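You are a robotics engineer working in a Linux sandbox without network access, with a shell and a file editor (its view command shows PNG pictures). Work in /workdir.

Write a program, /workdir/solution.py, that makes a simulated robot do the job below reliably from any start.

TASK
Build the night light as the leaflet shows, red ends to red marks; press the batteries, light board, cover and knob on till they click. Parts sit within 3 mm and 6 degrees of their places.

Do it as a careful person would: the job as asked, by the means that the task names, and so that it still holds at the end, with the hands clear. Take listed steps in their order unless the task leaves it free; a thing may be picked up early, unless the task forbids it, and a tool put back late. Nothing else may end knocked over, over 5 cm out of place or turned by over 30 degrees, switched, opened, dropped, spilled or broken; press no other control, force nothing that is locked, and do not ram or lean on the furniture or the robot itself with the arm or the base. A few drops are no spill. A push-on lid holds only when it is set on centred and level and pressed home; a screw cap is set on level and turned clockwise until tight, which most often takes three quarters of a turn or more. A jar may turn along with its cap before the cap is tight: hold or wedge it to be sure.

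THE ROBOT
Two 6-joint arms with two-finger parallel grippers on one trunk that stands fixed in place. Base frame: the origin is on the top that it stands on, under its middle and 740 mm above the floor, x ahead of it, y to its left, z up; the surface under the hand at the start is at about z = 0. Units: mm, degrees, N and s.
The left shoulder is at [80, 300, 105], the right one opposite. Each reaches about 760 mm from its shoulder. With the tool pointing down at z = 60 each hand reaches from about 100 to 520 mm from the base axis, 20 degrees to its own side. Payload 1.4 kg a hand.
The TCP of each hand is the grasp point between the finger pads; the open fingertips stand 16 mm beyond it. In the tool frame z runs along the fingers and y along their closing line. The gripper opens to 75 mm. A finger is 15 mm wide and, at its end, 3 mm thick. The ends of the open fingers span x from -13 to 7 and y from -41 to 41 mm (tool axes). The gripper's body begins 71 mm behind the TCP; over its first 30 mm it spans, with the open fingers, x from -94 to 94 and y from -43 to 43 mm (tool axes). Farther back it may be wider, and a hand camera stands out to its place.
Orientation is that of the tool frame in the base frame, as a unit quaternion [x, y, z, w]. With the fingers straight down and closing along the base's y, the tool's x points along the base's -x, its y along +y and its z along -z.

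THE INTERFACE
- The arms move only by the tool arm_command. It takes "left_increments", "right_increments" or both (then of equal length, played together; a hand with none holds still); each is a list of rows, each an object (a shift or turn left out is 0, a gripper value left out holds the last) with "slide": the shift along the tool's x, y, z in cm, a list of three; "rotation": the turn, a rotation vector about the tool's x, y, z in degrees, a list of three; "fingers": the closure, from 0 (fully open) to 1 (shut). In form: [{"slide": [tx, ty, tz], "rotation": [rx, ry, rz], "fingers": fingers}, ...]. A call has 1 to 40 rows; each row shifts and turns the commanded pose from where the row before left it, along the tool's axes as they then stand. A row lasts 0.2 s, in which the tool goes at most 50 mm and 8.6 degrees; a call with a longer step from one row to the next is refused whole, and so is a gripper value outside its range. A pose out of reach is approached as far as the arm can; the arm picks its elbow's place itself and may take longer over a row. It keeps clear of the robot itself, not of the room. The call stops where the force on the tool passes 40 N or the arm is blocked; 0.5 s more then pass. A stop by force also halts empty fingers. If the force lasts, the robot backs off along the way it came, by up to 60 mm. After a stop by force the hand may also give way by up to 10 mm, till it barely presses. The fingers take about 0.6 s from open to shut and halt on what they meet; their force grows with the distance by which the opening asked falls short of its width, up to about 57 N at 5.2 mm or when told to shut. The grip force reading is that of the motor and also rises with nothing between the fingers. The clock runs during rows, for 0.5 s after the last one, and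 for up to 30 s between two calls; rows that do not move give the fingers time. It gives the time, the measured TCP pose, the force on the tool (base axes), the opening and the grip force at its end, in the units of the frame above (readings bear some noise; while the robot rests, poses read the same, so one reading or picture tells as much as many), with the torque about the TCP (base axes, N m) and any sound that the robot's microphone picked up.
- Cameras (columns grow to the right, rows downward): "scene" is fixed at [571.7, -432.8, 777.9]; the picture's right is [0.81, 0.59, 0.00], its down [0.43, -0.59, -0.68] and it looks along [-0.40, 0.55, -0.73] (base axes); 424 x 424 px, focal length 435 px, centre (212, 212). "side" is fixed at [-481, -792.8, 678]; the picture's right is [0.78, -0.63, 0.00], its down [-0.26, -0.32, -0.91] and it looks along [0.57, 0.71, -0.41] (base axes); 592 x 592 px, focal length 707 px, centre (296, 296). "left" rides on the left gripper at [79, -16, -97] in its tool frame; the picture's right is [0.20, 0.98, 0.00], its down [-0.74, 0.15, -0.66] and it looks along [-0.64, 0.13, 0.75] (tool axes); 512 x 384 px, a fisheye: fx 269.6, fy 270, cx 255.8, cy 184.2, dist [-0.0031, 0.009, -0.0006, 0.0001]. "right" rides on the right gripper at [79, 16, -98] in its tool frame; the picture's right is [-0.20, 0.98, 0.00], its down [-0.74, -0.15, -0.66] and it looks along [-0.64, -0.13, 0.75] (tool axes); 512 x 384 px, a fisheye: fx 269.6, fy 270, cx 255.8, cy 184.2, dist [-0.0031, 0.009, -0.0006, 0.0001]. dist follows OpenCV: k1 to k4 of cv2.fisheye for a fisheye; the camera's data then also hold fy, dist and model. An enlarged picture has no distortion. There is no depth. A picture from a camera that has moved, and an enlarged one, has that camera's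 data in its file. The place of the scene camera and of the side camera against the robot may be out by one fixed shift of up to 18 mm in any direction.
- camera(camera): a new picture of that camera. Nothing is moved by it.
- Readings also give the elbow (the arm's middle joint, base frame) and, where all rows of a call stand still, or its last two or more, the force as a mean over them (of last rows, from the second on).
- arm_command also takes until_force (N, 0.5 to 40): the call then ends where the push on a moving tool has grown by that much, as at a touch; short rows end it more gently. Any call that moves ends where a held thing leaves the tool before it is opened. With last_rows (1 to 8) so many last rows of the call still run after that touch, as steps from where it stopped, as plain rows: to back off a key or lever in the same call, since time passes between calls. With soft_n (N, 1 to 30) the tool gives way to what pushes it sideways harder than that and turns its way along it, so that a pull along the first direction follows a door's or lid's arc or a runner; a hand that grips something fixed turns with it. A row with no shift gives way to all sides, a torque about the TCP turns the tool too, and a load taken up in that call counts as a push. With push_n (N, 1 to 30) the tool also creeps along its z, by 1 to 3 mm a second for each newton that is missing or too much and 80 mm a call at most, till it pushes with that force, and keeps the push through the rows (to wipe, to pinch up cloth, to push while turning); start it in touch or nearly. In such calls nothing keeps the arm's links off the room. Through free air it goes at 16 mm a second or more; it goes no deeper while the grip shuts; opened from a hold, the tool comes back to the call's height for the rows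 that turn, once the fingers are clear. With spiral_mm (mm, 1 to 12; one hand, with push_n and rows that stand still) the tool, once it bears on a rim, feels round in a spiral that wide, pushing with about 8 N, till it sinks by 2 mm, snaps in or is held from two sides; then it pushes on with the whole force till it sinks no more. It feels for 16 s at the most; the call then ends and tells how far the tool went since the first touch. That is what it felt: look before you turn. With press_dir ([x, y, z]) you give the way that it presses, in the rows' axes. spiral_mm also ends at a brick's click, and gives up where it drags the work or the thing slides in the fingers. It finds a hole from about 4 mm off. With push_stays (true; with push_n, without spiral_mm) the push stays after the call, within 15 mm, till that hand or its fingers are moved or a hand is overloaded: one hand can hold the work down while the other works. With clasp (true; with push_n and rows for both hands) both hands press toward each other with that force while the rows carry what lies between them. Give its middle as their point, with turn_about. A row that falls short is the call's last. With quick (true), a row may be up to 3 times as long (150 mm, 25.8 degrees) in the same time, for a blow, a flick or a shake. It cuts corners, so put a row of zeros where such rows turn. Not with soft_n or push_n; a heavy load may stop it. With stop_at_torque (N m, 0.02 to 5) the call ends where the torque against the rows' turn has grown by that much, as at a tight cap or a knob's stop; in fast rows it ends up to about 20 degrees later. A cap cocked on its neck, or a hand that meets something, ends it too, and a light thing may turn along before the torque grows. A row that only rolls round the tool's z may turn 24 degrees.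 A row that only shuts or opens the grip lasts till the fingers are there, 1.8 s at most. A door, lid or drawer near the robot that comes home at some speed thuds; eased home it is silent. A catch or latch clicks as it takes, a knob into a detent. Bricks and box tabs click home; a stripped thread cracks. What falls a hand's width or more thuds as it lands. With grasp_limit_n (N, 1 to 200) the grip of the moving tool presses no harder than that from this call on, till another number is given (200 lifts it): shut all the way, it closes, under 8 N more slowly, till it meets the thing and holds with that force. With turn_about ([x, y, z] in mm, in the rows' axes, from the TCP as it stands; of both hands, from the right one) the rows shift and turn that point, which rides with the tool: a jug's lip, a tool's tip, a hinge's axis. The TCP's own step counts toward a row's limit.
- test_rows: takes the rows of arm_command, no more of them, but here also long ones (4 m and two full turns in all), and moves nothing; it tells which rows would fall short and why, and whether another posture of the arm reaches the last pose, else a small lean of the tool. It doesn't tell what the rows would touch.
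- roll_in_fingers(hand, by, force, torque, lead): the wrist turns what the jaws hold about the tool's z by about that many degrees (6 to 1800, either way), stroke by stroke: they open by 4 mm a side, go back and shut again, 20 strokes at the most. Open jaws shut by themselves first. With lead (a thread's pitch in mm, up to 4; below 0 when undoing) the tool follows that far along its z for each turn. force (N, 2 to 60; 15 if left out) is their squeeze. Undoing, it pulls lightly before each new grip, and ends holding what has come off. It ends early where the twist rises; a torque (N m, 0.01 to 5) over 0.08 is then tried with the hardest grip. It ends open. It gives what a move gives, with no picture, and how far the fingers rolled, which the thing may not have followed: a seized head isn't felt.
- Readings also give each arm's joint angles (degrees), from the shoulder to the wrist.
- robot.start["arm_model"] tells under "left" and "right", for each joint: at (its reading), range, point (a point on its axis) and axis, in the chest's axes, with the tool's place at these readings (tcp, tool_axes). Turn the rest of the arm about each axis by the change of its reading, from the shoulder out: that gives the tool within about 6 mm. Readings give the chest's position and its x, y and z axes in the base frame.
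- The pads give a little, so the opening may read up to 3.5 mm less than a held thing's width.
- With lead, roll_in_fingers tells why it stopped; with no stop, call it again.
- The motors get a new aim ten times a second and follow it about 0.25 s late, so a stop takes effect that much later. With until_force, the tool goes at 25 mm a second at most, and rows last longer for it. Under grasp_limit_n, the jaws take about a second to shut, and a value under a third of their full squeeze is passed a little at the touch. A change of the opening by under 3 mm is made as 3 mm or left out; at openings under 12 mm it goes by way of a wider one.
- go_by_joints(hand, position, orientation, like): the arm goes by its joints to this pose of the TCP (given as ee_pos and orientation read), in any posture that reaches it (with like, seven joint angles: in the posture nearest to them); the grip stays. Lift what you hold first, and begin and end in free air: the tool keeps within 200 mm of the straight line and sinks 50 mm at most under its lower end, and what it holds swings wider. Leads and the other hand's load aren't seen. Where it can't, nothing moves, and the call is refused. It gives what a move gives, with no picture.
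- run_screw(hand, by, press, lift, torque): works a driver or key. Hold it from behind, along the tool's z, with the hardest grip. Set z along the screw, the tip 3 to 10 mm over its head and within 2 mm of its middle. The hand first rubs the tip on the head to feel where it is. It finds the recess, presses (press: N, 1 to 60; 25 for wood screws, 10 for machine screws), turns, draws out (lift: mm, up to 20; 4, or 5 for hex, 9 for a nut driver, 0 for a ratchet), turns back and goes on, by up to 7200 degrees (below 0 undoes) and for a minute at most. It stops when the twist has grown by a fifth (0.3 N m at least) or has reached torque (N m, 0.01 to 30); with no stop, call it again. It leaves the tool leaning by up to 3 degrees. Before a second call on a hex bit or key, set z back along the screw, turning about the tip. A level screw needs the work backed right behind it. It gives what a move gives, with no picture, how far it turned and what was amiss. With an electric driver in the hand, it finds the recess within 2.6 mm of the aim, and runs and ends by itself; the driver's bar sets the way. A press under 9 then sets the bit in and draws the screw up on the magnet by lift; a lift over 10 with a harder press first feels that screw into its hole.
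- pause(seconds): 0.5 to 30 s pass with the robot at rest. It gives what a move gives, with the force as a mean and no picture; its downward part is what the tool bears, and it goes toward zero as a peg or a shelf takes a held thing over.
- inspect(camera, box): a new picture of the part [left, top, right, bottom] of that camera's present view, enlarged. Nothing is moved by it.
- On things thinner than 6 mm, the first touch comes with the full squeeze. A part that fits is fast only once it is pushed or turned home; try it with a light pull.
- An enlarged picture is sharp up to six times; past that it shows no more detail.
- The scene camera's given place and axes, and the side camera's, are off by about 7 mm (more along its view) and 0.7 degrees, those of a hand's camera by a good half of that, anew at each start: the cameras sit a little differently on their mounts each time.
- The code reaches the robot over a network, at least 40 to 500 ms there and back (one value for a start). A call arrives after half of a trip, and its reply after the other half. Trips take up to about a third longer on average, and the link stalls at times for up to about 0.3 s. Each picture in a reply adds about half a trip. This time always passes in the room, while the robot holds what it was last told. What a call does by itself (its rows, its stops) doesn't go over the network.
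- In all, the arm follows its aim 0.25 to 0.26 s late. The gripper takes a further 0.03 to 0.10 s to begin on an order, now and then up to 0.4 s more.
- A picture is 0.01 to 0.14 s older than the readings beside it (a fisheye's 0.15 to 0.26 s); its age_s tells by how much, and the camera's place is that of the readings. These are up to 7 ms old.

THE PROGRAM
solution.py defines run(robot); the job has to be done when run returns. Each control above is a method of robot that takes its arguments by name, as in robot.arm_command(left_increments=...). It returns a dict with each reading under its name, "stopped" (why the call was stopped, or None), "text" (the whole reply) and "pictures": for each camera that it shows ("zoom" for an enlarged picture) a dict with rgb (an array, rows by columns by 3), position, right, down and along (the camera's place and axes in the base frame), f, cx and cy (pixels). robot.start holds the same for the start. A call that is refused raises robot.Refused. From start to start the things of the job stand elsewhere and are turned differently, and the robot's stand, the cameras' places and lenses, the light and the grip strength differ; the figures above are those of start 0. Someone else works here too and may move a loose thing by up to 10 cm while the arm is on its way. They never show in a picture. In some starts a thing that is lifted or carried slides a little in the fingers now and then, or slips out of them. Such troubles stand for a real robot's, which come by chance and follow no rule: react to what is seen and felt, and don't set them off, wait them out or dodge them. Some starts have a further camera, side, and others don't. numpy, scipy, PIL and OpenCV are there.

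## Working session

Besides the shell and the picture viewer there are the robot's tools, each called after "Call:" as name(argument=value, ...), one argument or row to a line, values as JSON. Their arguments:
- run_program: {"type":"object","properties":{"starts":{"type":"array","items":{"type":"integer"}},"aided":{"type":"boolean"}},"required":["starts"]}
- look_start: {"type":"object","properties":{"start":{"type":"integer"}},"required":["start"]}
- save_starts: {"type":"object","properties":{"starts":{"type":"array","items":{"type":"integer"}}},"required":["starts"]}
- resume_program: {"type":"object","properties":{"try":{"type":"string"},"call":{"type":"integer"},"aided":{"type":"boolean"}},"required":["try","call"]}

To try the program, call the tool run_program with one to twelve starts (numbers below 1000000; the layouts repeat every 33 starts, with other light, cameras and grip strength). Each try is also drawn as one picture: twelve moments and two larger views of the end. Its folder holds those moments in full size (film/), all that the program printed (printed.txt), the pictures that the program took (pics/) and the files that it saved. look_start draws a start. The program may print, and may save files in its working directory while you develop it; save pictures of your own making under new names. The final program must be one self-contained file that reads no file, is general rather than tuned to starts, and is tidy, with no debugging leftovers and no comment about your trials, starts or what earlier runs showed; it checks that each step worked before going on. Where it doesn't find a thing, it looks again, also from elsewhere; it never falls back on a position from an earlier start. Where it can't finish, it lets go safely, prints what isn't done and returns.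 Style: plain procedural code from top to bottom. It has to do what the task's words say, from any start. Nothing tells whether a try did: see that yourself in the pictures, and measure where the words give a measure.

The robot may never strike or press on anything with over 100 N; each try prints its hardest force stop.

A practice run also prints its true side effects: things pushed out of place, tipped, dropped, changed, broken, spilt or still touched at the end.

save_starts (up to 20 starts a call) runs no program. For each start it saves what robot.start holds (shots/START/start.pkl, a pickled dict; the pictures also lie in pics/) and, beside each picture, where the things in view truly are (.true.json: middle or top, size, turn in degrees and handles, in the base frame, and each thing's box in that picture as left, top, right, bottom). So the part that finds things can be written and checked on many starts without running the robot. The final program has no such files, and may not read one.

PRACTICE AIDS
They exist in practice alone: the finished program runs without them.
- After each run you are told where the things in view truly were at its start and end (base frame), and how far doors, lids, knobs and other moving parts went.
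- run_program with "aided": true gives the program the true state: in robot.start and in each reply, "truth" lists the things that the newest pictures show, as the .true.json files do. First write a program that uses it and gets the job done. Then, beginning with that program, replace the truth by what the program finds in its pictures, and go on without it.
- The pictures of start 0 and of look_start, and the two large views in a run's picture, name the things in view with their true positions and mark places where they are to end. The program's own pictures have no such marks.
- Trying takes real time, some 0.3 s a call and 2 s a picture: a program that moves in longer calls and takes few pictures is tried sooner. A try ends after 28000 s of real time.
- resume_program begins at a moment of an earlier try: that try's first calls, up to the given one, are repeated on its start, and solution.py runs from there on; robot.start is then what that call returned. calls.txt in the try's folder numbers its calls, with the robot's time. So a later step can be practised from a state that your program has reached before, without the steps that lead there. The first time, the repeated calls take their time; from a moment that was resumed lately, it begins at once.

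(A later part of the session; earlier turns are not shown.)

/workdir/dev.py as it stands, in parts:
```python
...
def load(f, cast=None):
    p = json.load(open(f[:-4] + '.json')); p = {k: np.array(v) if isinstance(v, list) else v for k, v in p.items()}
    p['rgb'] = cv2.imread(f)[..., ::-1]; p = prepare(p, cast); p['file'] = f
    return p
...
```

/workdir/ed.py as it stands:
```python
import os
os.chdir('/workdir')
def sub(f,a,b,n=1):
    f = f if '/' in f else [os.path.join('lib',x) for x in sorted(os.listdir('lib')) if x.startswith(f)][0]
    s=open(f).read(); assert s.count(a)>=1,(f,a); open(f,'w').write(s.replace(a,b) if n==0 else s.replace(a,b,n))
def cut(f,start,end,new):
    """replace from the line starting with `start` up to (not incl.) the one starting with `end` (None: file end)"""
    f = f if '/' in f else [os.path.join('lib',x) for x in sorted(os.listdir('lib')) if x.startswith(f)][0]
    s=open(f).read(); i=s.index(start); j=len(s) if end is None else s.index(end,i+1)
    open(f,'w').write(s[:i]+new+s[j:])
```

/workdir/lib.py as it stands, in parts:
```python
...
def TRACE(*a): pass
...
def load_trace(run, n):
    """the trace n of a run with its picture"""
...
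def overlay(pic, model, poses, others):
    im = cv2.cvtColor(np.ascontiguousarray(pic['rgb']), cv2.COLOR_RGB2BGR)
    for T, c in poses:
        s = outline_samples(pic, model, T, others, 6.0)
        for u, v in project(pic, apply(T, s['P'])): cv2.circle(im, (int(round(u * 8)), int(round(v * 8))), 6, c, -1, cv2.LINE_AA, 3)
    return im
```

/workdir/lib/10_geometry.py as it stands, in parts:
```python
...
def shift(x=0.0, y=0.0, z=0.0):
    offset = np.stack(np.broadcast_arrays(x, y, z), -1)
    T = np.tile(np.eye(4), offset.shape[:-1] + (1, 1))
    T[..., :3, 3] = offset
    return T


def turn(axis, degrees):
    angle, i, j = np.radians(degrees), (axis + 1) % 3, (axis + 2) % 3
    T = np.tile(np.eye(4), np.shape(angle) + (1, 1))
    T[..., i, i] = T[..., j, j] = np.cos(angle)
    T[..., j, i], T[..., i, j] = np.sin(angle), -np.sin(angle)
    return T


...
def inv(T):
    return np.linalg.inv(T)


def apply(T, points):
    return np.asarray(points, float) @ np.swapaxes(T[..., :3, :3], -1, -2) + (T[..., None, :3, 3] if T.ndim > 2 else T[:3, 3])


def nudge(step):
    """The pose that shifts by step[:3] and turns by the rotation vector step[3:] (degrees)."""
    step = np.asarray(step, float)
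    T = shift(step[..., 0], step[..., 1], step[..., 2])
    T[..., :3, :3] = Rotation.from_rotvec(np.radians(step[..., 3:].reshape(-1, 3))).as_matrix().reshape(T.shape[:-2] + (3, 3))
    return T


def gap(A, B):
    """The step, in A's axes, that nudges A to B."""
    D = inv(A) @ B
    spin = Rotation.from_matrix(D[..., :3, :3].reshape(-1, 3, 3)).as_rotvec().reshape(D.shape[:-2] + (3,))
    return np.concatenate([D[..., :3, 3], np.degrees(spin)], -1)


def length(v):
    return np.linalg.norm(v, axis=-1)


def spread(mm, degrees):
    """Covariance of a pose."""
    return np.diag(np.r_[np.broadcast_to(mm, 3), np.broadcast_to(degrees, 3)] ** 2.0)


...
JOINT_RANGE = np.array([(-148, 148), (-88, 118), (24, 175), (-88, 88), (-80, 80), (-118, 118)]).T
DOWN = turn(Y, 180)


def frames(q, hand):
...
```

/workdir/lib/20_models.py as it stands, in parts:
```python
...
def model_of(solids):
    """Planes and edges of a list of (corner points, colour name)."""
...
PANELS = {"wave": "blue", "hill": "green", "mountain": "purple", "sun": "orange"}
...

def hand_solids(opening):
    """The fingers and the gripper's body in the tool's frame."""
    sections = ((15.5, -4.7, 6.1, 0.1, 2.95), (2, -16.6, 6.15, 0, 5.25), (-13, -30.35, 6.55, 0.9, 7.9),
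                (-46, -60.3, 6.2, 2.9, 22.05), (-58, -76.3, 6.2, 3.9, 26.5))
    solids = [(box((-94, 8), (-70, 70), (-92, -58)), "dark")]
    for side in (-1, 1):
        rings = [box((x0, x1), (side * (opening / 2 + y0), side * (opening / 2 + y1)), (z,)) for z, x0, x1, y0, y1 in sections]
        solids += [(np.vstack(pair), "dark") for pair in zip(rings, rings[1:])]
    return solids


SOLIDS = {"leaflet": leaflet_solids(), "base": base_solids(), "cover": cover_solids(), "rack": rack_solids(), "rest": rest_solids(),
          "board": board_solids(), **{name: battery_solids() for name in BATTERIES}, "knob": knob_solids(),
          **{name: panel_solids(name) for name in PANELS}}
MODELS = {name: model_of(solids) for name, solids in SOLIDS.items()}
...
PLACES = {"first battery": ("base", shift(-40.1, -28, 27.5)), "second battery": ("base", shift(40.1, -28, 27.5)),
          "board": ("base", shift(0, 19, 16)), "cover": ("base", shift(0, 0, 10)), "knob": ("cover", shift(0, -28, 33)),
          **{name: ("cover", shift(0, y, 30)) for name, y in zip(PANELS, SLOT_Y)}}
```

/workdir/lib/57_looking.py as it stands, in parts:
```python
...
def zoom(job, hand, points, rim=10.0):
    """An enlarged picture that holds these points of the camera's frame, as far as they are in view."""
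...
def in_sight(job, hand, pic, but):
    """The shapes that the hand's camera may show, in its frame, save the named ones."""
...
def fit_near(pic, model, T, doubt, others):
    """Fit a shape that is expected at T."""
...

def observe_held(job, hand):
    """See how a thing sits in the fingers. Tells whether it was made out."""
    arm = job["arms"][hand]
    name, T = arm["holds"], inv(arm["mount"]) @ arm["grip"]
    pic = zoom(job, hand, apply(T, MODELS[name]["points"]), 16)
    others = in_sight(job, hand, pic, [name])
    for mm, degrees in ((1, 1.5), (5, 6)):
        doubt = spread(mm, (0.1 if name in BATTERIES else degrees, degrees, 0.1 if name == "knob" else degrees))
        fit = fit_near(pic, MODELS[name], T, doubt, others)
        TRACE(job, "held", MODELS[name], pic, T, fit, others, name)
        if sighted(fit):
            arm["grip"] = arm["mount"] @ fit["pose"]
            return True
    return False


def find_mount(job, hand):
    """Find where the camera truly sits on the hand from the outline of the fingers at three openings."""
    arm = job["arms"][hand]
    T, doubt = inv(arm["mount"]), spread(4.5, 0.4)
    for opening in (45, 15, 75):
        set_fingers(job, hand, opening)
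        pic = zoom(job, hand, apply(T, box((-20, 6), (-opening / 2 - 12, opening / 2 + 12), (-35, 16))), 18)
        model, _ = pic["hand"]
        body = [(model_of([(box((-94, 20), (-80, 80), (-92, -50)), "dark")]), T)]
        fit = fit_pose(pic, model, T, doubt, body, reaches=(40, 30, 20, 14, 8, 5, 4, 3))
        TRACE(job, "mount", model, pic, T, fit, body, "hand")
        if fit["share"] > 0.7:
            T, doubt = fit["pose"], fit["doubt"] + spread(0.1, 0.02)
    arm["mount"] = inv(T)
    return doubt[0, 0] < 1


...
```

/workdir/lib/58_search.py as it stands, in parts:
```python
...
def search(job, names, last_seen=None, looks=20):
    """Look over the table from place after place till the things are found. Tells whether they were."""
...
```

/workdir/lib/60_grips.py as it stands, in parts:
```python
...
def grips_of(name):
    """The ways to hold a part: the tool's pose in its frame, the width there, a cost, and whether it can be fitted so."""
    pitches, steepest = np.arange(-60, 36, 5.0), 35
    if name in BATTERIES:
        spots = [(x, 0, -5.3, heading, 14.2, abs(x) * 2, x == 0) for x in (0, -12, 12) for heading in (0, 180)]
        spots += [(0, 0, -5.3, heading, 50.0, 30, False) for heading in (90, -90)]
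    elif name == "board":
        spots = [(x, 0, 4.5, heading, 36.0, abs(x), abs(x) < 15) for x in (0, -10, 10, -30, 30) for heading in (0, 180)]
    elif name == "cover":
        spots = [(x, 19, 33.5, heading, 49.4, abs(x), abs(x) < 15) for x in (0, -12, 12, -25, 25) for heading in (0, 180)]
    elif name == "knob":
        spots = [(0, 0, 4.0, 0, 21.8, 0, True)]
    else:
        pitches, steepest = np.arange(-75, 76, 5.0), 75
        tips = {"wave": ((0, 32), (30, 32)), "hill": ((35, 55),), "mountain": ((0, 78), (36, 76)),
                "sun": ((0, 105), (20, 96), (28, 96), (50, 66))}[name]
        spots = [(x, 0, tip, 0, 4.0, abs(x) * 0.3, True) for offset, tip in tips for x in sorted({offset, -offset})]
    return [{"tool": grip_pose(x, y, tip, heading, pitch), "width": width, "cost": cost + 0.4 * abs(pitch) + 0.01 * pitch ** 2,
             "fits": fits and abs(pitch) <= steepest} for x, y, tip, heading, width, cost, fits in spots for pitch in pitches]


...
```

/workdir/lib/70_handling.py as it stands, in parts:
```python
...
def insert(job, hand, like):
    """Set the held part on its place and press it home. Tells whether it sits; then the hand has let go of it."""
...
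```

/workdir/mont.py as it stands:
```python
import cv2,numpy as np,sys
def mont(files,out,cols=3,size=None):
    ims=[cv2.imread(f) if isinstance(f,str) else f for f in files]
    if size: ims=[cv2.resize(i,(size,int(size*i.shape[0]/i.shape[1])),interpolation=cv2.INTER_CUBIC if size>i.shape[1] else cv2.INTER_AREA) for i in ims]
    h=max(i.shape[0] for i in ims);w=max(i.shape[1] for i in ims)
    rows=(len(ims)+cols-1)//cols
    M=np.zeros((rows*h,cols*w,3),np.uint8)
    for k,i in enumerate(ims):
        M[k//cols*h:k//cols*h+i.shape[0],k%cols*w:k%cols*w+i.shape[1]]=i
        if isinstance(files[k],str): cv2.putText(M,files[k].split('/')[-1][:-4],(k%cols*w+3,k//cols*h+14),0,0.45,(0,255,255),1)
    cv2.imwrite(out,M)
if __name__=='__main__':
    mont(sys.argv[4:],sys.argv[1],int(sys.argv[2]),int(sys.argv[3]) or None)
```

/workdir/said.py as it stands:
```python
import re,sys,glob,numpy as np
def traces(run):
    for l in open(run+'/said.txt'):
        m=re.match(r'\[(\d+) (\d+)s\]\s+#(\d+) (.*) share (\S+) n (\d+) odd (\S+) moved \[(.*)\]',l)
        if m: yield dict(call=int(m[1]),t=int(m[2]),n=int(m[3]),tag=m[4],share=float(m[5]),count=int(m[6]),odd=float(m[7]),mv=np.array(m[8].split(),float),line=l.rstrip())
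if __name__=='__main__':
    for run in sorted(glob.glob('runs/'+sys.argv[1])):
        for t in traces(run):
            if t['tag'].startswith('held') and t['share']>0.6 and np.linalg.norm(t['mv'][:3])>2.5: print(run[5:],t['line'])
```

```bash
cd /workdir && python3 said.py '01[56]_*' | cut -c1-170 | head -60; ls runs/016_start42 | grep -v '^t[0-9]' | head -30
```

```text
015_start34 [217 453s]   #59 held hill share 0.91 n 80 odd -1 moved [-3.9  1.4 -1.1  1.1  3.7  0.5]
015_start48 [92 154s]   #29 held second battery share 0.61 n 64 odd -1 moved [ 0.9 -1.4 -2.5  0.  -4.5  4.5]
015_start48 [191 338s]   #58 held cover share 0.87 n 253 odd -1 moved [ 0.1 -0.2 -3.8 -0.4 -0.2 -0.1]
016_start33 [175 368s]   #52 held cover share 0.89 n 289 odd -1 moved [ 1.5 -0.  -5.9 -0.1 -2.1 -0.4]
016_start33 [248 503s]   #69 held hill share 0.78 n 74 odd -1 moved [ 2.7 -1.6 -3.6 -0.7 -1.5  0.8]
016_start37 [220 451s]   #58 held wave share 0.77 n 58 odd -1 moved [-4.6 -0.2  1.5  0.1  0.6 -0.1]
016_start37 [224 467s]   #60 held wave share 1.00 n 62 odd -1 moved [-1.9  0.2 -3.5 -0.3 -0.9  0. ]
016_start37 [606 1003s]   #187 held sun share 0.69 n 85 odd -1 moved [ 48.8   1.3  -2.5  -1.5 -15.3  -1.1]
016_start39 [252 505s]   #63 held wave share 0.92 n 73 odd -1 moved [ 1.1 -0.2 -2.8  0.4  1.  -0.1]
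016_start40 [663 1145s]   #222 held sun share 0.61 n 34 odd -1 moved [-5.6  1.8  1.6  0.7  0.5  1.3]
016_start42 [154 330s]   #50 held board share 0.78 n 208 odd -1 moved [ 2.1 -0.2  2.7  0.1 -0.3 -0.4]
016_start43 [236 453s]   #62 held wave share 1.00 n 56 odd -1 moved [-2.6  0.1 -2.1  0.8  0.5  0.1]
016_start43 [285 540s]   #77 held mountain share 0.65 n 52 odd -1 moved [-4.3  1.4 -1.2  0.4  0.8  1.2]
016_start44 [184 362s]   #50 held knob share 0.69 n 59 odd -1 moved [-1.8 -0.2  3.4 -1.4  0.9  0.1]
016_start45 [77 157s]   #23 held first battery share 0.86 n 68 odd -1 moved [ 4.3 -0.8 -6.7  0.  -4.6 -1. ]
016_start45 [265 563s]   #76 held sun share 0.92 n 66 odd -1 moved [ 1.3  1.5 -1.7  0.6 -0.9  0.5]
016_start46 [428 739s]   #103 held mountain share 0.90 n 98 odd -1 moved [ 0.2 -2.5 -0.4 -1.6 -0.4 -0.1]
calls.txt
film
film.png
log.pkl
pics
printed.txt
said.txt
solution.py
```

```bash
cd /workdir && grep -h -n "SETBACK\|MOVED" runs/01[56]_*/said.txt | sed 's/.*\] *//' | sed 's/[0-9.]*$//' | sort | uniq -c; grep -n -B3 -A4 "not where\|has moved" runs/01[56]_*/said.txt | cut -c1-170 | head -70; cat runs/016_start42/printed.txt | tail -30
```

```text
      1 MOVED? base 
      3 MOVED? cover 
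      1 SETBACK the base has moved
      1 SETBACK the cover is not where it was
      2 SETBACK the cover slipped out of the fingers
      1 SETBACK the first battery slipped out of the fingers
      1 SETBACK the hill slipped out of the fingers
      1 SETBACK the knob is not where it was
      1 SETBACK the right hand found no way
      3 SETBACK the second battery is not where it was
      1 SETBACK the second battery slipped out of the fingers
runs/016_start37/said.txt-346-[674 1094s] down sun (0, -2.4) [ 2.2  0.4 12.9 -1.4 -1.4 -0.4] [-0.4 -0.2 10.4]
runs/016_start37/said.txt-347-[678 1100s]   #203 UNSEEN cover share 0.24 n 31 odd -1 moved [  1.8   3.5   1.4  -0.   -0.4 -14.9]
runs/016_start37/said.txt-348-[680 1108s]   #204 UNSEEN cover share 0.36 n 26 odd -1 moved [  0.2  -2.    1.5  -0.    0.3 -14.9]
runs/016_start37/said.txt:349:[680 1108s] SETBACK the cover is not where it was
runs/016_start37/said.txt-350-[682 1116s]   mark cover [175.4  84.9] 0.24
runs/016_start37/said.txt-351-[683 1116s]   #205 found 0.38 False cover share 0.66 n 162 odd -1 moved [ 7.9 -1.2  0.9  0.1 -0.2 -6.7]
runs/016_start37/said.txt-352-[683 1116s]   mark cover [ 493.2 -694.8] 0.12
runs/016_start37/said.txt-353-[685 1124s]   mark cover [165.4  93.5] 0.26
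--
runs/016_start39/said.txt-46-[74 160s]   #24 observe second battery share 0.98 n 84 odd 10 moved [ 12.    2.3 -10.2   2.7  -3.6   2.3]
runs/016_start39/said.txt-47-[76 167s]   #25 UNSEEN second battery share 0.00 n 0 odd -1 moved [-0.  0.  0.  0. -0.  0.]
runs/016_start39/said.txt-48-[78 171s]   #26 UNSEEN second battery share 0.00 n 0 odd -1 moved [ 0. -0. -0.  0.  0. -0.]
runs/016_start39/said.txt:49:[78 171s] SETBACK the second battery is not where it was
runs/016_start39/said.txt-50-[81 182s]   mark second battery [113.5 103.2] 0.75
runs/016_start39/said.txt-51-[82 182s]   #27 found 0.87 True second battery share 0.92 n 96 odd 1 moved [ 0.   0.7 -5.4 -0.4  1.   0.3]
runs/016_start39/said.txt-52-[82 182s] ===== second battery right score 146 True pitch 0
runs/016_start39/said.txt-53-[85 194s]   #28 observe second battery share 1.00 n 79 odd 8 moved [ 1.  -0.5  0.7 -0.3 -1.6 -0.6]
--
runs/016_start42/said.txt-44-[69 137s]   #25 observe first battery share 0.96 n 93 odd 2 moved [-1.2 -0.2  0.2 -0.1 -0.9  1.1]
runs/016_start42/said.txt-45-[69 137s] ===== second battery right score 136 True pitch 0
runs/016_start42/said.txt-46-[71 142s]   #26 UNSEEN second battery share 0.00 n 0 odd -1 moved [-0.  0. -0.  0.  0.  0.]
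runs/016_start42/said.txt:47:[71 142s] SETBACK the second battery is not where it was
runs/016_start42/said.txt-48-[74 150s]   mark second battery [355.9 283.5] 0.67
runs/016_start42/said.txt-49-[75 150s]   #27 found 0.84 True second battery share 0.96 n 102 odd 9 moved [-3.3 -1.5 -5.9 -3.6  0.9 -6.4]
runs/016_start42/said.txt-50-[75 150s] ===== second battery left score 3 False pitch 0
runs/016_start42/said.txt-51-[77 157s]   #28 observe second battery share 0.99 n 114 odd 4 moved [ 8.6 -0.1 -1.8  1.  -1.5 -0.4]
--
runs/016_start42/said.txt-60-[96 204s]   #34 observe second battery share 1.00 n 76 odd 7 moved [ 4.9  4.1 -5.6 -0.5 -0.  -1. ]
runs/016_start42/said.txt-61-[98 209s]   #35 UNSEEN second battery share 0.00 n 0 odd -1 moved [0. 0. 0. 0. 0. 0.]
runs/016_start42/said.txt-62-[100 213s]   #36 UNSEEN second battery share 0.00 n 0 odd -1 moved [-0.  0.  0. -0.  0.  0.]
runs/016_start42/said.txt:63:[100 213s] SETBACK the second battery is not where it was
runs/016_start42/said.txt-64-[102 216s]   mark second battery [240.6 -13.8] 0.72
runs/016_start42/said.txt-65-[103 216s]   #37 found 0.81 True second battery share 0.97 n 104 odd 1 moved [-0.2  1.4 -2.5 -0.3 -0.9  5.2]
runs/016_start42/said.txt-66-[103 216s] ===== second battery right score 146 True pitch 0
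runs/016_start42/said.txt-67-[105 223s]   #38 observe second battery share 0.96 n 130 odd 2 moved [ 0.1 -0.5 -2.1 -0.   0.6  0.9]
--
runs/016_start44/said.txt-84-[167 328s] ===== knob left score 146 True pitch 0
runs/016_start44/said.txt-85-[170 340s]   #46 UNSEEN knob share 0.00 n 0 odd -1 moved [1.6 2.6 0.2 0.  0.  0. ]
runs/016_start44/said.txt-86-[172 344s]   #47 UNSEEN knob share 0.00 n 0 odd -1 moved [ 0. -0.  0.  0.  0. -0.]
runs/016_start44/said.txt:87:[172 344s] SETBACK the knob is not where it was
runs/016_start44/said.txt-88-[174 347s]   mark knob [447.3 589.7] 0.58
runs/016_start44/said.txt-89-[175 347s]   #48 found 0.78 True knob share 0.99 n 71 odd 0 moved [-1.6 -2.6  3.   0.3 -0.2 -0.5]
runs/016_start44/said.txt-90-[175 347s] ===== knob left score 144 True pitch 0
runs/016_start44/said.txt-91-[177 353s]   #49 observe knob share 0.56 n 66 odd 3 moved [-1.4  1.5  3.   0.1 -1.3  0.4]
--
runs/016_start46/said.txt-72-[94 168s]   #31 held second battery share 0.97 n 61 odd -1 moved [-0.7 -0.3 -0.7 -0.   0.3  0.5]
runs/016_start46/said.txt-73-[96 173s]   #32 observe base share 0.88 n 260 odd 5 moved [  7.7   6.5 -10.2   1.6   1.7   1.5]
runs/016_start46/said.txt-74-[99 185s]   #33 observe base share 0.99 n 203 odd 5 moved [-3.4 -1.1 13.  -1.7 -0.4  0.2]
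runs/016_start46/said.txt:75:[99 185s] SETBACK the base has moved
runs/016_start46/said.txt-76-[101 188s]   #34 observe base share 1.00 n 247 odd 1 moved [ 0.2 -0.2  1.  -0.1  0.1  0.1]
runs/016_start46/said.txt-77-[103 189s]   #35 observe base share 1.00 n 262 odd 0 moved [ 0.3  0.2 -0.2 -0.  -0.  -0. ]
runs/016_start46/said.txt-78-[104 189s]   #36 held second battery share 0.86 n 60 odd -1 moved [ 0.2  0.1  0.4 -0.  -1.7  0. ]
runs/016_start46/said.txt-79-[106 192s]   #37 observe base share 0.97 n 239 odd 10 moved [ 1.7  1.1 -0.   0.1 -0.1  0.4]
Trying again: the second battery is not where it was
Trying again: the second battery is not where it was
Trying again: the hill slipped out of the fingers
Stopped: the hill was not found
Not fitted: hill, mountain, sun
calls 296 cpu 56
```

```bash
cd /workdir && cp -r lib /tmp/lib_c5 && cat > /tmp/e1.py <<'EOF'
import sys; sys.path.insert(0, '/workdir')
from ed import *

# ---- held things
cut('57', 'def observe_held', 'def find_mount', '''def between_pads(grip, meant):
    """The pose nearest to grip that a thing taken at the pose meant can have: it can only slide and turn on the pads."""
    return PAD @ nudge(gap(PAD, grip @ inv(meant) @ PAD) * (1, 0, 1, 0, 1, 0)) @ inv(PAD) @ meant


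def observe_held(job, hand):
    """See how a thing sits in the fingers."""
    arm = job["arms"][hand]
    name, grip = arm["holds"], between_pads(arm["grip"], arm["meant"])
    T, slopes = inv(arm["mount"]) @ grip, gap(grip, PAD @ nudge(0.01 * np.eye(6)) @ inv(PAD) @ grip).T / 0.01
    pic = zoom(job, hand, apply(T, MODELS[name]["points"]), 16)
    others, needed = in_sight(job, hand, pic, [name]), 0.35
    for mm, degrees in ((2, 1.5), (5, 4)):
        fit = fit_near(pic, MODELS[name], T, slopes @ spread((mm, 0.3, mm), (0.5, degrees, 0.5)) @ slopes.T, others)
        TRACE(job, "held", MODELS[name], pic, T, fit, others, name)
        slid = gap(PAD, arm["mount"] @ fit["pose"] @ inv(grip) @ PAD)
        if fit["share"] > needed and fit["count"] >= 15 and length(slid[:3]) < 14 and length(slid[3:]) < 15:
            arm["grip"] = arm["mount"] @ fit["pose"]
            if fit["share"] > 0.7:
                break
        needed = max(fit["share"] + 0.12, 0.55)


''')
sub('20', '''def hand_solids(opening):''', '''def hand_solids(opening):''')
sub('10', '''DOWN = turn(Y, 180)
''', '''DOWN = turn(Y, 180)
PAD = shift(z=10)
''')
sub('60', '(x, 0, 4.5, heading, 36.0', '(x, 0, 6.5, heading, 36.0')
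EOF
python3 /tmp/e1.py && cat > held_test.py <<'EOF'
exec(open('/workdir/lib.py').read())
from said import traces
from multiprocessing import Pool
def one(c):
    run, n = c
    t, pic, others, hand = load_trace(run, n)
    name = t['name']; M = t['mount'][hand]; G = M @ t['T']
    # the meant grip: the part's y on the tool's y
    k = 1 if abs(G[1, 1]) > 0.7 else 0
    nrm = G[:3, k] * np.sign(G[1, k])
    F = PAD @ nudge(np.r_[0, 0, 0, np.degrees(np.cross(nrm, (0, 1, 0)))]) @ inv(PAD) @ G
    F = shift(y=-apply(F, (0, 19 if name == 'cover' else 0, 0))[1]) @ F
    job = {'arms': {hand: {'holds': name, 'grip': G, 'meant': F, 'mount': M}}}
    g = globals(); log = []
    g['zoom'] = lambda *a: pic; g['in_sight'] = lambda *a: others; g['TRACE'] = lambda job, tag, m, p, T, fit, *a: log.append(round(fit['share'], 2))
    observe_held(job, hand)
    N = job['arms'][hand]['grip']
    return run, n, name, t['fit']['share'], log, N is not G, gap(G, N), gap(M @ t['fit']['pose'], N)
cases = []
for run in sorted(glob.glob('runs/' + sys.argv[1])):
    last = None; cnt = {}
    for t in traces(run):
        if t['tag'].startswith('held') and t['call'] != last:
            last = t['call']; cnt[t['tag']] = cnt.get(t['tag'], 0) + 1
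            if cnt[t['tag']] <= 4: cases.append((run[5:], t['n']))
with Pool(os.cpu_count()) as p: R = p.map(one, cases, 8)
for name in PLACES:
    r = [x for x in R if x[2] == name]
    print(name, len(r), 'accepted', sum(x[5] for x in r), 'share', np.percentile([max(x[4]) for x in r], [0, 10, 50]), 'diff to old where old good', np.percentile([length(x[7][:3]) for x in r if x[3] > 0.7], [50, 90, 100]))
for x in R:
    if not x[5] or length(x[6][:3]) > 6 or (x[3] > 0.7 and length(x[7][:3]) > 2): print(*x)
EOF
nproc; time python3 held_test.py '01[56]_*'
```

```text
2
first battery 33 accepted 33 share [0.61 0.71 0.86] diff to old where old good [0.03 0.05 0.15]
second battery 37 accepted 37 share [0.62 0.77 0.88] diff to old where old good [0.03 0.11 0.91]
board 50 accepted 49 share [0.42 0.71 0.86] diff to old where old good [0.01 0.12 0.3 ]
cover 33 accepted 33 share [0.72 0.75 0.84] diff to old where old good [0.01 0.02 0.09]
knob 32 accepted 32 share [0.71 0.89 0.99] diff to old where old good [0.2  0.29 0.29]
wave 31 accepted 31 share [0.73 0.81 0.97] diff to old where old good [0.17 0.65 1.33]
hill 30 accepted 30 share [0.67 0.75 0.84] diff to old where old good [0.27 2.28 9.22]
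mountain 30 accepted 30 share [0.62 0.68 0.8 ] diff to old where old good [0.22 0.94 2.15]
sun 39 accepted 39 share [0.47 0.53 0.77] diff to old where old good [0.41 3.51 4.48]
015_start34 59 hill 0.9090909090909091 [0.84] True [-8.17  0.62  3.28  1.02  6.43  1.07] [-4.52 -0.7   4.1  -0.1   2.79  0.55]
015_start34 61 hill 0.8376068376068376 [0.79] True [ 3.88 -1.31 -0.3  -1.19 -3.29 -0.45] [ 2.16  0.03 -0.63 -0.09 -1.67 -0.27]
015_start48 42 board 0.8140495867768595 [0.26, 0.42] False [ 0.  0.  0.  0.  0. -0.] [-0.15  0.26  0.    0.34  0.07 -0.58]
016_start33 52 cover 0.8865030674846626 [0.88] True [ 1.47 -0.02 -5.88 -0.09 -2.11 -0.41] [ 0.    0.   -0.02 -0.    0.    0.  ]
016_start33 69 hill 0.7789473684210526 [0.84] True [ 4.02 -1.71 -5.6  -0.47 -2.29  1.03] [ 1.28 -0.15 -2.07  0.25 -0.75  0.26]
016_start37 89 sun 0.453125 [0.55, 0.55] True [-35.66  -1.15   5.22   0.85  12.11   0.69] [-36.25  -0.97   6.9    0.91  14.77   0.19]
016_start39 69 hill 0.6068376068376068 [0.59, 0.67] True [-3.96  1.65  6.4   0.75  3.16 -0.54] [-3.78  0.51  4.68 -0.22  3.36 -0.81]
016_start40 78 sun 0.36607142857142855 [0.56, 0.58] True [ 3.59  0.59 -6.81 -0.39 -6.02 -0.45] [ 0.69  0.37 -5.49 -0.31  0.9   0.12]
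016_start43 81 mountain 0.7090909090909091 [0.73] True [-1.42 -2.12 -0.95 -0.55  2.24 -1.64] [-1.24 -1.58 -0.77 -0.36  1.89 -1.3 ]
016_start44 64 hill 0.7543859649122807 [0.78] True [-6.27 -4.59 -7.57 -2.96  6.73  0.35] [-6.32 -4.13 -5.29 -2.98  6.04  0.29]
016_start45 21 first battery 0.5591397849462365 [0.7, 0.7] True [ 3.55 -1.21 -8.58 -0.05 -4.63  1.34] [  8.31  -2.01 -12.89  -0.12  -8.89   0.54]
016_start45 23 first battery 0.8607594936708861 [0.9] True [ 4.3  -0.75 -6.68  0.03 -5.03 -0.82] [ 0.01  0.03  0.01  0.03 -0.38  0.14]
016_start45 68 mountain 0.6115702479338843 [0.66, 0.65] True [ 4.67 -4.41 -1.39 -2.83 -2.94  0.42] [ 3.29 -3.29 -1.54 -2.03 -2.    0.33]
016_start45 76 sun 0.9166666666666666 [0.97] True [ 5.48  0.16 -2.2   0.07 -3.18  0.26] [ 4.21 -1.43 -0.54 -0.53 -2.26 -0.25]
016_start45 78 sun 0.8767123287671232 [0.9] True [ 4.09 -1.17 -0.78 -0.37 -2.14 -0.25] [ 2.98 -0.53  1.22 -0.39 -1.93  0.12]
016_start45 80 sun 0.9142857142857143 [0.96] True [ 3.07 -0.48  1.07 -0.35 -1.93  0.05] [ 2.2  -0.11  1.84 -0.29 -1.61  0.23]
real	0m56.058s
user	1m49.299s
sys	0m1.223s
```

```bash
cd /workdir && rm -f v/*.png; cat > /tmp/hv.py <<'EOF'
exec(open('/workdir/lib.py').read())
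ims = []
for run, n in eval(sys.argv[1]):
    t, pic, others, hand = load_trace(run, n)
    name = t['name']; M = t['mount'][hand]; G = M @ t['T']
    nrm = G[:3, 1] * np.sign(G[1, 1])
    F = PAD @ nudge(np.r_[0, 0, 0, np.degrees(np.cross(nrm, (0, 1, 0)))]) @ inv(PAD) @ G
    F = shift(y=-F[1, 3]) @ F
    job = {'arms': {hand: {'holds': name, 'grip': G, 'meant': F, 'mount': M}}}
    g = globals(); g['zoom'] = lambda *a: pic; g['in_sight'] = lambda *a: others
    observe_held(job, hand)
    im = overlay(pic, MODELS[name], [(inv(M) @ F, (255, 0, 255)), (inv(M) @ job['arms'][hand]['grip'], (0, 255, 0))], others)
    ims.append(cv2.resize(im[:, 128:384], None, fx=1.5, fy=1.5))
cv2.imwrite('v/h.png', np.hstack(ims))
EOF
python3 /tmp/hv.py "[('016_start37',89),('016_start44',64),('016_start45',68),('016_start40',78),('016_start39',69)]"; grep -h "down \(wave\|hill\|mountain\|sun\)" runs/01[56]_*/said.txt | awk '{print $4,$5,$6}' | sort | uniq -c | sort -k2 | head -40
```

```text
     16 hill (0, 0)
      1 mountain (0, -1.2)
     15 mountain (0, 0)
      1 mountain (0, 1.2)
     14 sun (-1.5, 0)
     15 sun (0, -1.2)
     13 sun (0, -2.4)
     42 sun (0, 0)
     16 sun (0, 1.2)
     13 sun (0, 2.4)
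     15 sun (1.5, 0)
     16 wave (0, 0)
```

View /workdir/v/h.png

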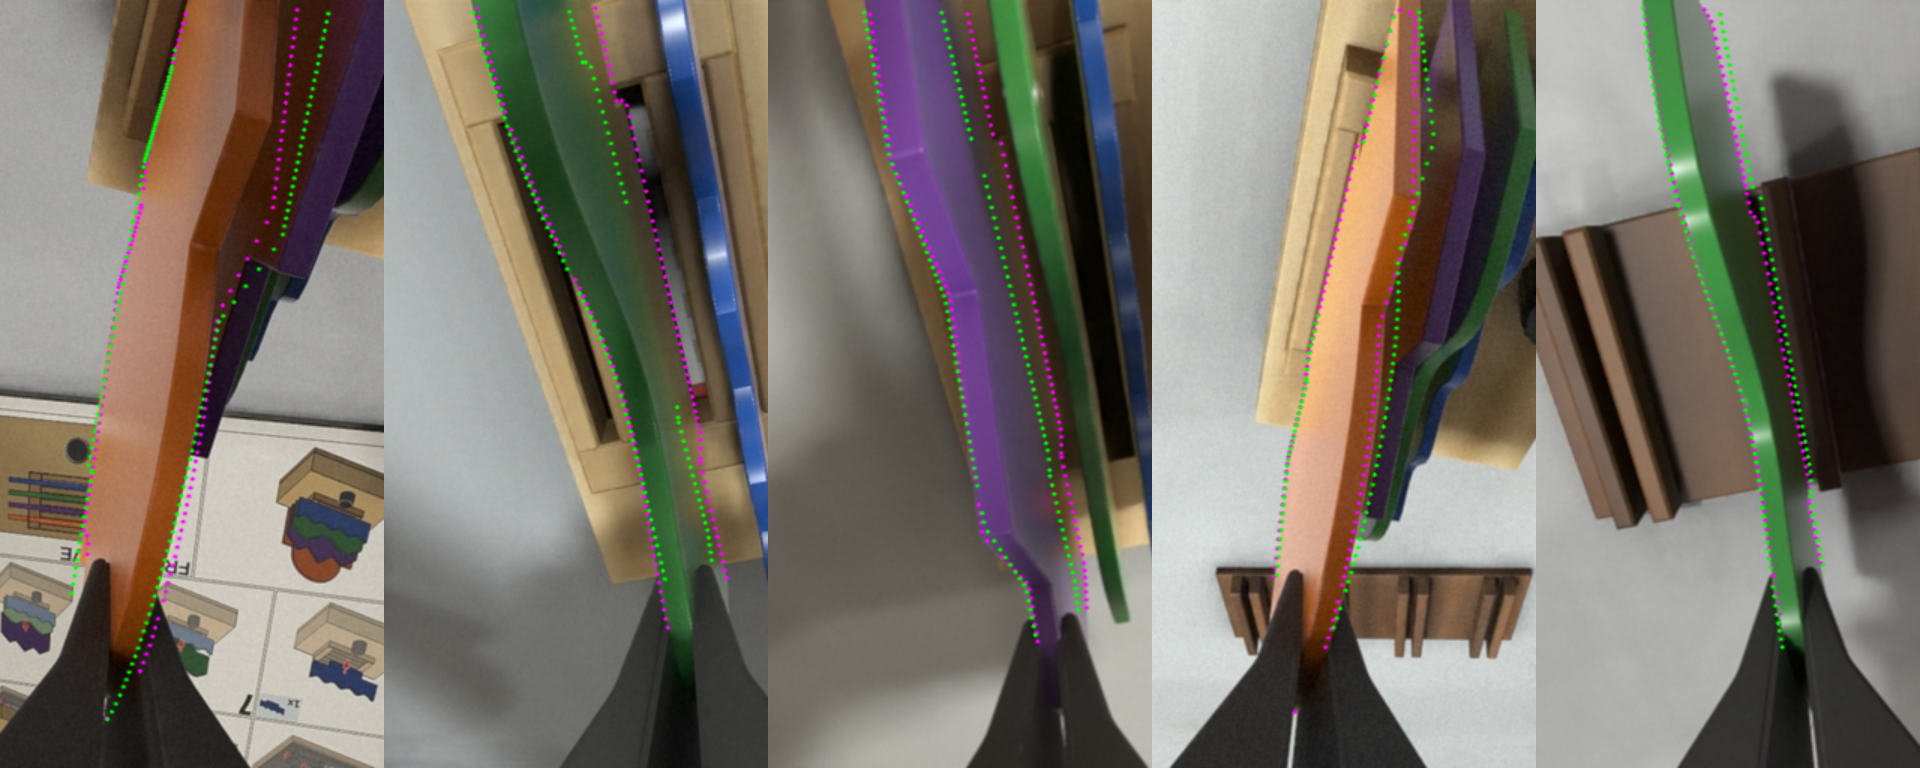

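```bash
cd /workdir && cat > panel_eval.py <<'EOF'
exec(open('/workdir/lib.py').read())
import re
def flat(G):
    nrm = G[:3, 1] * np.sign(G[1, 1])
    F = PAD @ nudge(np.r_[0, 0, 0, np.degrees(np.cross(nrm, (0, 1, 0)))]) @ inv(PAD) @ G
    return shift(y=-F[1, 3]) @ F
def cases(pattern):
    out = []
    for run in sorted(glob.glob('runs/' + pattern)):
        L = pickle.load(open(run + '/log.pkl', 'rb')); tr = {t['n']: t for t in L['traces']}
        for name in PANELS:
            held, down = [], None
            for l in open(run + '/said.txt'):
                m = re.search(r'#(\d+) held ' + name, l)
                if m: held.append(int(m[1]))
                m = re.search(r'down %s \(.*?\) \[(.*?)\]' % name, l)
                if m: down = np.array(m[1].split(), float)
            if down is None or down[2] > 2: continue
            hand = L['log'][tr[held[0]]['call']][1]['camera']; M = tr[held[0]]['mount'][hand]
            used = None
            for n in held:
                if tr[n]['fit']['share'] > 0.55 and tr[n]['fit']['count'] >= 20: used = M @ tr[n]['fit']['pose']
            first = M @ tr[held[0]]['T']
            used = first if used is None else used
            calls = {}; [calls.setdefault(tr[n]['call'], n) for n in held]
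            out.append(dict(run=run[5:], name=name, held=list(calls.values()), true=used @ shift(*-down[:3]), used=used, first=first, M=M))
    return out
if __name__ == '__main__':
    for c in cases(sys.argv[1]):
        e = lambda G: (inv(c['true']) @ G)[:3, 3].round(1)
        print(c['run'], '%-8s' % c['name'], len(c['held']), 'used', e(c['used']), 'take', e(c['first']), 'flat', e(flat(c['first'])))
EOF
python3 panel_eval.py '01[56]_*' | sort -k2,2 -s
```

```text
015_start34 hill     3 used [-1.5 -0.1 -0.8] take [ 0.9 -0.1  0.3] flat [ 0.9 -0.1  0.3]
015_start35 hill     2 used [-0.1  0.1 -1.7] take [ 0.3 -0.   0.3] flat [ 0.3 -0.   0.3]
015_start48 hill     2 used [0.2 0.3 0.9] take [0.  0.4 0.2] flat [0.  0.4 0.2]
016_start33 hill     3 used [ 0.5 -1.   0.4] take [ 0.4 -0.3  3.8] flat [ 0.4 -0.3  3.8]
016_start36 hill     2 used [ 1.3  0.4 -0.3] take [ 1.9  0.3 -0.2] flat [ 1.9  0.3 -0.2]
016_start37 hill     2 used [ 1.4 -0.2 -0.1] take [ 2.5 -0.3 -1.1] flat [ 2.5 -0.3 -1.1]
016_start38 hill     2 used [0.1 0.1 0.5] take [0.4 0.  0.1] flat [0.4 0.  0.1]
016_start39 hill     2 used [ 0.5  0.4 -0.2] take [ 0.5  0.4 -1.4] flat [ 0.5  0.4 -1.4]
016_start40 hill     2 used [0.5 0.7 0.3] take [ 0.2  0.8 -0.2] flat [ 0.2  0.8 -0.2]
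016_start41 hill     2 used [1.3 0.3 1.1] take [0.7 0.5 0.8] flat [0.7 0.5 0.8]
016_start43 hill     2 used [ 0.1 -0.3 -0.2] take [ 0.2 -0.3 -0.1] flat [ 0.2 -0.3 -0.1]
016_start44 hill     2 used [-0.4 -0.2 -1.8] take [-0.9  0.4  1.3] flat [-0.9  0.4  1.3]
016_start45 hill     2 used [-0.1 -0.3 -1.5] take [ 0.2 -0.  -0.5] flat [ 0.2 -0.  -0.5]
016_start46 hill     2 used [-0.2  0.8 -1.2] take [-0.2  0.9 -0.6] flat [-0.2  0.9 -0.6]
015_start34 mountain 2 used [ 0.3  0.9 -0.5] take [-0.1  1.4 -1. ] flat [-0.1  1.4 -1. ]
015_start35 mountain 2 used [ 0.3 -0.3  0.3] take [-0.7 -0.3 -0. ] flat [-0.7 -0.3 -0. ]
015_start48 mountain 2 used [0.2 0.5 0.9] take [0.1 0.6 0. ] flat [0.1 0.6 0. ]
016_start33 mountain 2 used [ 0.  -0.9  1.1] take [-1.  -0.7 -0.4] flat [-1.  -0.7 -0.4]
016_start36 mountain 2 used [ 0.7 -0.7  0.3] take [ 1.2 -0.7  0.4] flat [ 1.2 -0.7  0.4]
016_start37 mountain 2 used [ 0.3 -0.4  0.3] take [ 1.4 -0.4 -1. ] flat [ 1.4 -0.4 -1. ]
016_start38 mountain 2 used [-0.2 -0.1  1.3] take [ 0.4 -0.  -0.1] flat [ 0.4 -0.  -0.1]
016_start39 mountain 2 used [-0.4  0.1 -0.9] take [-0.5  0.2 -0.6] flat [-0.5  0.2 -0.6]
016_start40 mountain 2 used [ 0.2 -0.3 -0.2] take [ 0.5 -0.5 -0.2] flat [ 0.5 -0.5 -0.2]
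016_start41 mountain 2 used [0.6 0.5 0.8] take [0.5 0.5 0.4] flat [0.5 0.5 0.4]
016_start43 mountain 5 used [ 1.3 -0.7  0.4] take [ 6.4 -0.6  3.4] flat [ 6.4 -0.6  3.4]
016_start44 mountain 2 used [0.1 0.7 1.6] take [-0.7  0.5  0.3] flat [-0.7  0.5  0.3]
016_start45 mountain 2 used [ 0.7 -1.2 -0.7] take [-1.4  0.1 -0.3] flat [-1.4  0.1 -0.3]
016_start46 mountain 2 used [-0.5 -2.  -0.2] take [-0.3  1.   0.5] flat [-0.3  1.   0.5]
015_start34 sun      2 used [0.5 0.6 1. ] take [0.9 0.6 1.6] flat [0.9 0.6 1.6]
015_start35 sun      2 used [-0.2 -0.3  0.2] take [ 0.1 -0.  -0. ] flat [ 0.1 -0.  -0. ]
015_start48 sun      2 used [ 0.6 -0.2  0.3] take [ 0.6 -0.2  0.3] flat [ 0.6 -0.2  0.3]
016_start33 sun      2 used [ 0.4 -0.2  0.3] take [-0.4 -0.2 -0.6] flat [-0.4 -0.2 -0.6]
016_start36 sun      15 used [ 4.3 -0.4  1.9] take [ 4.6 -0.7  2.1] flat [ 4.6 -0.7  2.1]
016_start39 sun      2 used [ 0.3 -0.3  0.1] take [ 0.3 -0.3  0.1] flat [ 0.3 -0.3  0.1]
016_start40 sun      49 used [1.5 1.3 0.2] take [ 7.1 -0.7 -1.3] flat [ 7.1 -0.7 -1.3]
016_start41 sun      2 used [-0.1  0.2 -0.1] take [-0.1  0.1  0.1] flat [-0.1  0.1  0.1]
016_start43 sun      2 used [-0.5 -1.   1.1] take [0.2 0.8 0.8] flat [0.2 0.8 0.8]
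016_start44 sun      3 used [0.1 0.2 0.2] take [-0.7  0.2 -0.3] flat [-0.7  0.2 -0.3]
016_start45 sun      6 used [-1.1  1.   1.3] take [-5.4  0.1  3.5] flat [-5.4  0.1  3.5]
016_start46 sun      2 used [ 0.3 -0.3 -0.1] take [ 0.3 -0.3 -0.1] flat [ 0.3 -0.3 -0.1]
015_start34 wave     2 used [ 0.7  0.4 -0.5] take [ 0.2  0.4 -1. ] flat [ 0.2  0.4 -1. ]
015_start35 wave     2 used [ 0.6 -0.1 -0.1] take [-0.2 -0.4 -0.4] flat [-0.2 -0.4 -0.4]
015_start48 wave     2 used [ 0.3  0.4 -0.3] take [0.2 0.4 0.4] flat [0.2 0.4 0.4]
016_start33 wave     2 used [-0.3  0.  -0. ] take [ 0.3  0.4 -0. ] flat [ 0.3  0.4 -0. ]
016_start36 wave     2 used [ 0.6  0.6 -1.4] take [0.6 0.5 1.4] flat [0.6 0.5 1.4]
016_start37 wave     2 used [ 0.4 -0.4 -0.2] take [ 6.9 -0.4  1.8] flat [ 6.9 -0.4  1.8]
016_start38 wave     2 used [ 0.  -0.  -0.4] take [-0.2 -0.1 -0.1] flat [-0.2 -0.1 -0.1]
016_start39 wave     2 used [0.3 0.5 1.8] take [-0.6  0.7  3.2] flat [-0.6  0.7  3.2]
016_start40 wave     2 used [ 0.5 -0.2 -0.8] take [ 0.9 -0.2 -0.8] flat [ 0.9 -0.2 -0.8]
016_start41 wave     2 used [ 0.7 -0.1 -0.4] take [0.  0.1 0.1] flat [0.  0.1 0.1]
016_start42 wave     2 used [-0.4 -0.5 -0.1] take [-0.5 -0.5 -0.3] flat [-0.5 -0.5 -0.3]
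016_start43 wave     3 used [-0.  -0.5  2. ] take [ 2.9 -0.6  4.9] flat [ 2.9 -0.6  4.9]
016_start44 wave     2 used [ 0.1  0.2 -1.7] take [ 1.5  0.6 -0.3] flat [ 1.5  0.6 -0.3]
016_start45 wave     2 used [-0.1 -0.6 -1.2] take [ 0.1 -0.5 -1. ] flat [ 0.1 -0.5 -1. ]
016_start46 wave     2 used [ 0.4  0.4 -0.4] take [ 0.3  0.5 -0.5] flat [ 0.3  0.5 -0.5]
```

```bash
cd /workdir && cat > /tmp/pe2.py <<'EOF'
import sys; sys.path.insert(0, '/workdir')
from panel_eval import *
import panel_eval as pe
from multiprocessing import Pool
real = outline_samples
def nograze(pic, model, T, others, spacing=7.0):
    s = real(pic, model, T, others, spacing)
    eye = inv(T)[:3, 3]; N = model['normals'][s['edge']]; v = eye - s['P']; v /= length(v)[:, None]
    c = np.einsum('ijk,ik->ij', N, v); vis = N[np.arange(len(N)), c.argmax(1)]
    keep = ~((np.abs(vis[:, 1]) > 0.9) & (c.max(1) < 0.3))
    return {k: x[keep] for k, x in s.items()}
def variant(c, data, kind):
    M, meant = c['M'], flat(c['first']); G = meant
    pe.outline_samples = nograze if kind[0] == 'n' else real
    for t, pic, others, hand in data:
        T = inv(M) @ G; slopes = gap(G, PAD @ nudge(0.01 * np.eye(6)) @ inv(PAD) @ G).T / 0.01
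        needed, G0 = 0.5, G
        for k in (0, 1):
            if kind[1] == 'o': doubt = spread(*((1, 1.5), (4, 3))[k])
            else:
                mm, deg = ((1.5, 1), (4, 2.5))[k]; w = kind[2]
                doubt = slopes @ spread((mm, 0.3 * w, mm), (0.5 * w, deg, 0.5 * w)) @ slopes.T
            fit = fit_near(pic, MODELS[c['name']], T, doubt, others)
            N = between_pads(M @ fit['pose'], meant)
            if fit['share'] > needed and fit['count'] >= 15 and length(N[:3, 3] - G0[:3, 3]) < 14:
                G = N
                if fit['share'] > 0.6: break
            needed = max(fit['share'] + 0.12, 0.55)
    return np.r_[(inv(c['true']) @ G)[:3, 3], gap(meant, G)[4]]
KINDS = [('a', 'o'), ('n', 'o'), ('a', 's', 1), ('n', 's', 1), ('n', 's', 0.3), ('a', 's', 0.3)]
def one(c):
    data = [load_trace(c['run'], n) for n in (c['held'] if len(c['held']) < 7 else c['held'][:2] + c['held'][-2:])]
    return [np.r_[(inv(c['true']) @ flat(c['first']))[:3, 3], 0]] + [variant(c, data, k) for k in KINDS]
C = cases('01[56]_*')
with Pool(2) as p: R = np.array(p.map(one, C, 4))
slid = length(R[:, 0, :3]) > 3
for k, kind in enumerate(['blind'] + KINDS):
    print(kind, 'x', np.percentile(np.abs(R[:, k, 0]), [50, 90, 100]), 'z', np.percentile(np.abs(R[:, k, 2]), [50, 90, 100]), 'tilt unslid', np.percentile(np.abs(R[~slid, k, 3]), [50, 90, 100]))
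    print('    slid x', R[slid, k, 0].round(1), 'tilt', R[slid, k, 3].round(1))
EOF
time python3 /tmp/pe2.py
```

```text
blind x [0.48 2.75 7.05] z [0.43 1.98 4.9 ] tilt unslid [0. 0. 0.]
    slid x [ 0.4  4.6  6.9 -0.6  7.1  2.9  6.4 -5.4] tilt [0. 0. 0. 0. 0. 0. 0. 0.]
('a', 'o') x [0.39 1.34 6.  ] z [0.4  1.57 2.17] tilt unslid [0.49 1.05 1.53]
    slid x [ 0.5  6.   0.4  0.3  1.2 -0.   1.4  1.6] tilt [ 0.2 -1.2 -0.2  0.6  1.4  0.8  3.4 -4. ]
('n', 'o') x [0.4  1.28 5.48] z [0.53 1.43 3.46] tilt unslid [0.43 1.13 4.8 ]
    slid x [-0.7  4.1  0.2  0.2  5.5 -0.2  0.6  1.9] tilt [ 0.7 -0.5 -0.2  0.6  0.   0.8  3.7 -3.9]
('a', 's', 1) x [0.36 1.15 3.07] z [0.6  1.62 2.21] tilt unslid [0.47 0.99 1.72]
    slid x [0.3 3.1 0.4 0.3 0.9 0.  1.1 1.6] tilt [ 0.3 -0.1 -0.2  0.6  1.3  0.9  3.7 -4. ]
('n', 's', 1) x [0.32 1.25 4.39] z [0.56 1.59 5.32] tilt unslid [0.42 1.07 4.37]
    slid x [-0.6  3.1  0.3  0.2  1.3 -0.2  0.8  1.7] tilt [ 0.5 -0.1 -0.1  0.5  1.   0.9  3.7 -4. ]
('n', 's', 0.3) x [0.32 1.42 9.94] z [0.54 1.54 4.64] tilt unslid [0.43 1.08 6.48]
    slid x [-2.   1.6  0.3  0.2  1.1 -0.1  1.   1.6] tilt [ 1.6  0.5 -0.1  0.6  1.2  0.9  3.6 -4. ]
('a', 's', 0.3) x [0.34 1.25 1.99] z [0.62 1.49 2.71] tilt unslid [0.43 0.94 1.4 ]
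    slid x [-0.3  2.   0.4  0.3  0.9  0.1  1.1  1.6] tilt [ 0.7  0.4 -0.2  0.6  1.3  0.9  3.8 -4.1]
real	2m40.612s
user	5m16.231s
sys	0m2.192s
```

```bash
cd /workdir && cat > /tmp/cv.py <<'EOF'
exec(open('/workdir/lib.py').read())
from said import traces
from multiprocessing import Pool
PLAIN = model_of(SOLIDS['cover'][:3])
def one(c):
    t, pic, others, hand = load_trace(*c)
    names = [k for k, _ in t['others']]
    inn = [k for k, P in t['others'] if k in PANELS and length((inv(t['T']) @ P)[:3, 3] - PLACES[k][1][:3, 3]) < 2]
    if not inn: return None
    out = []
    for m in (MODELS['cover'], PLAIN):
        f = fit_near(pic, m, t['T'], spread(1.2, 0.4), others); out.append(f)
    return c, len(inn), [f['share'] for f in out], [f['count'] for f in out], [gap(t['T'], f['pose']) for f in out], [np.sqrt(np.diag(f['doubt'])) for f in out]
cases = []
for run in sorted(glob.glob('runs/01[56]_*')):
    T = [t for t in traces(run) if t['tag'] in ('observe cover', 'UNSEEN cover')]
    first = min([t['n'] for t in traces(run) if t['tag'] == 'held hill'], default=999)
    cases += [(run[5:], t['n']) for t in T if t['n'] > first][:8]
with Pool(2) as p: R = [r for r in p.map(one, cases, 4) if r]
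for k in (0, 1):
    print('share', np.percentile([r[2][k] for r in R], [0, 5, 25, 50]), 'count', np.percentile([r[3][k] for r in R], [0, 5, 25, 50]), 'moved', np.percentile([length(r[4][k][:3]) for r in R], [50, 90, 100]), 'sd', np.percentile([r[5][k][:3] for r in R], 90, axis=0))
for r in R:
    if min(r[2]) < 0.62 or length((r[4][0] - r[4][1])[:3]) > 1.5: print(r[0], r[1], np.array(r[2]), r[3], r[4][0].round(1), r[4][1].round(1))
EOF
time python3 /tmp/cv.py
```

```text
share [0.66 0.82 0.92 0.98] count [ 30.    69.    93.75 148.  ] moved [ 0.74  1.86 16.64] sd [1.4  0.58 1.51]
share [0.65 0.94 0.99 1.  ] count [ 29.    64.75  81.   125.  ] moved [0.68 1.58 4.92] sd [1.52 0.62 1.59]
('016_start37', 82) 3 [0.96 1.  ] [98, 72] [ 1.6  0.7  1.4 -0.  -0.2  0.1] [ 0.2 -0.1 -0.   0.1 -0.1 -0. ]
('016_start38', 85) 3 [0.71 0.94] [112, 74] [  9.   -7.8 -11.7   0.8  -0.6  -0.1] [-0.8 -3.6  0.6 -0.  -0.1 -0.4]
('016_start41', 125) 3 [0.95 1.  ] [106, 80] [-1.1  1.6  1.8 -0.3  0.5 -0. ] [-0.1  0.9  0.3  0.   0.   0.2]
('016_start43', 88) 3 [0.89 0.99] [108, 93] [ 1.6 -0.9 -2.1  0.2 -0.4  0.2] [ 0.1 -0.3  0.1  0.   0.   0. ]
('016_start44', 76) 3 [0.9 1. ] [121, 88] [ 1.7  0.6  2.5 -0.2 -0.4  0.2] [ 0.  -0.2  0.1  0.1 -0.   0.1]
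real	0m38.538s
user	1m15.002s
sys	0m1.081s
```

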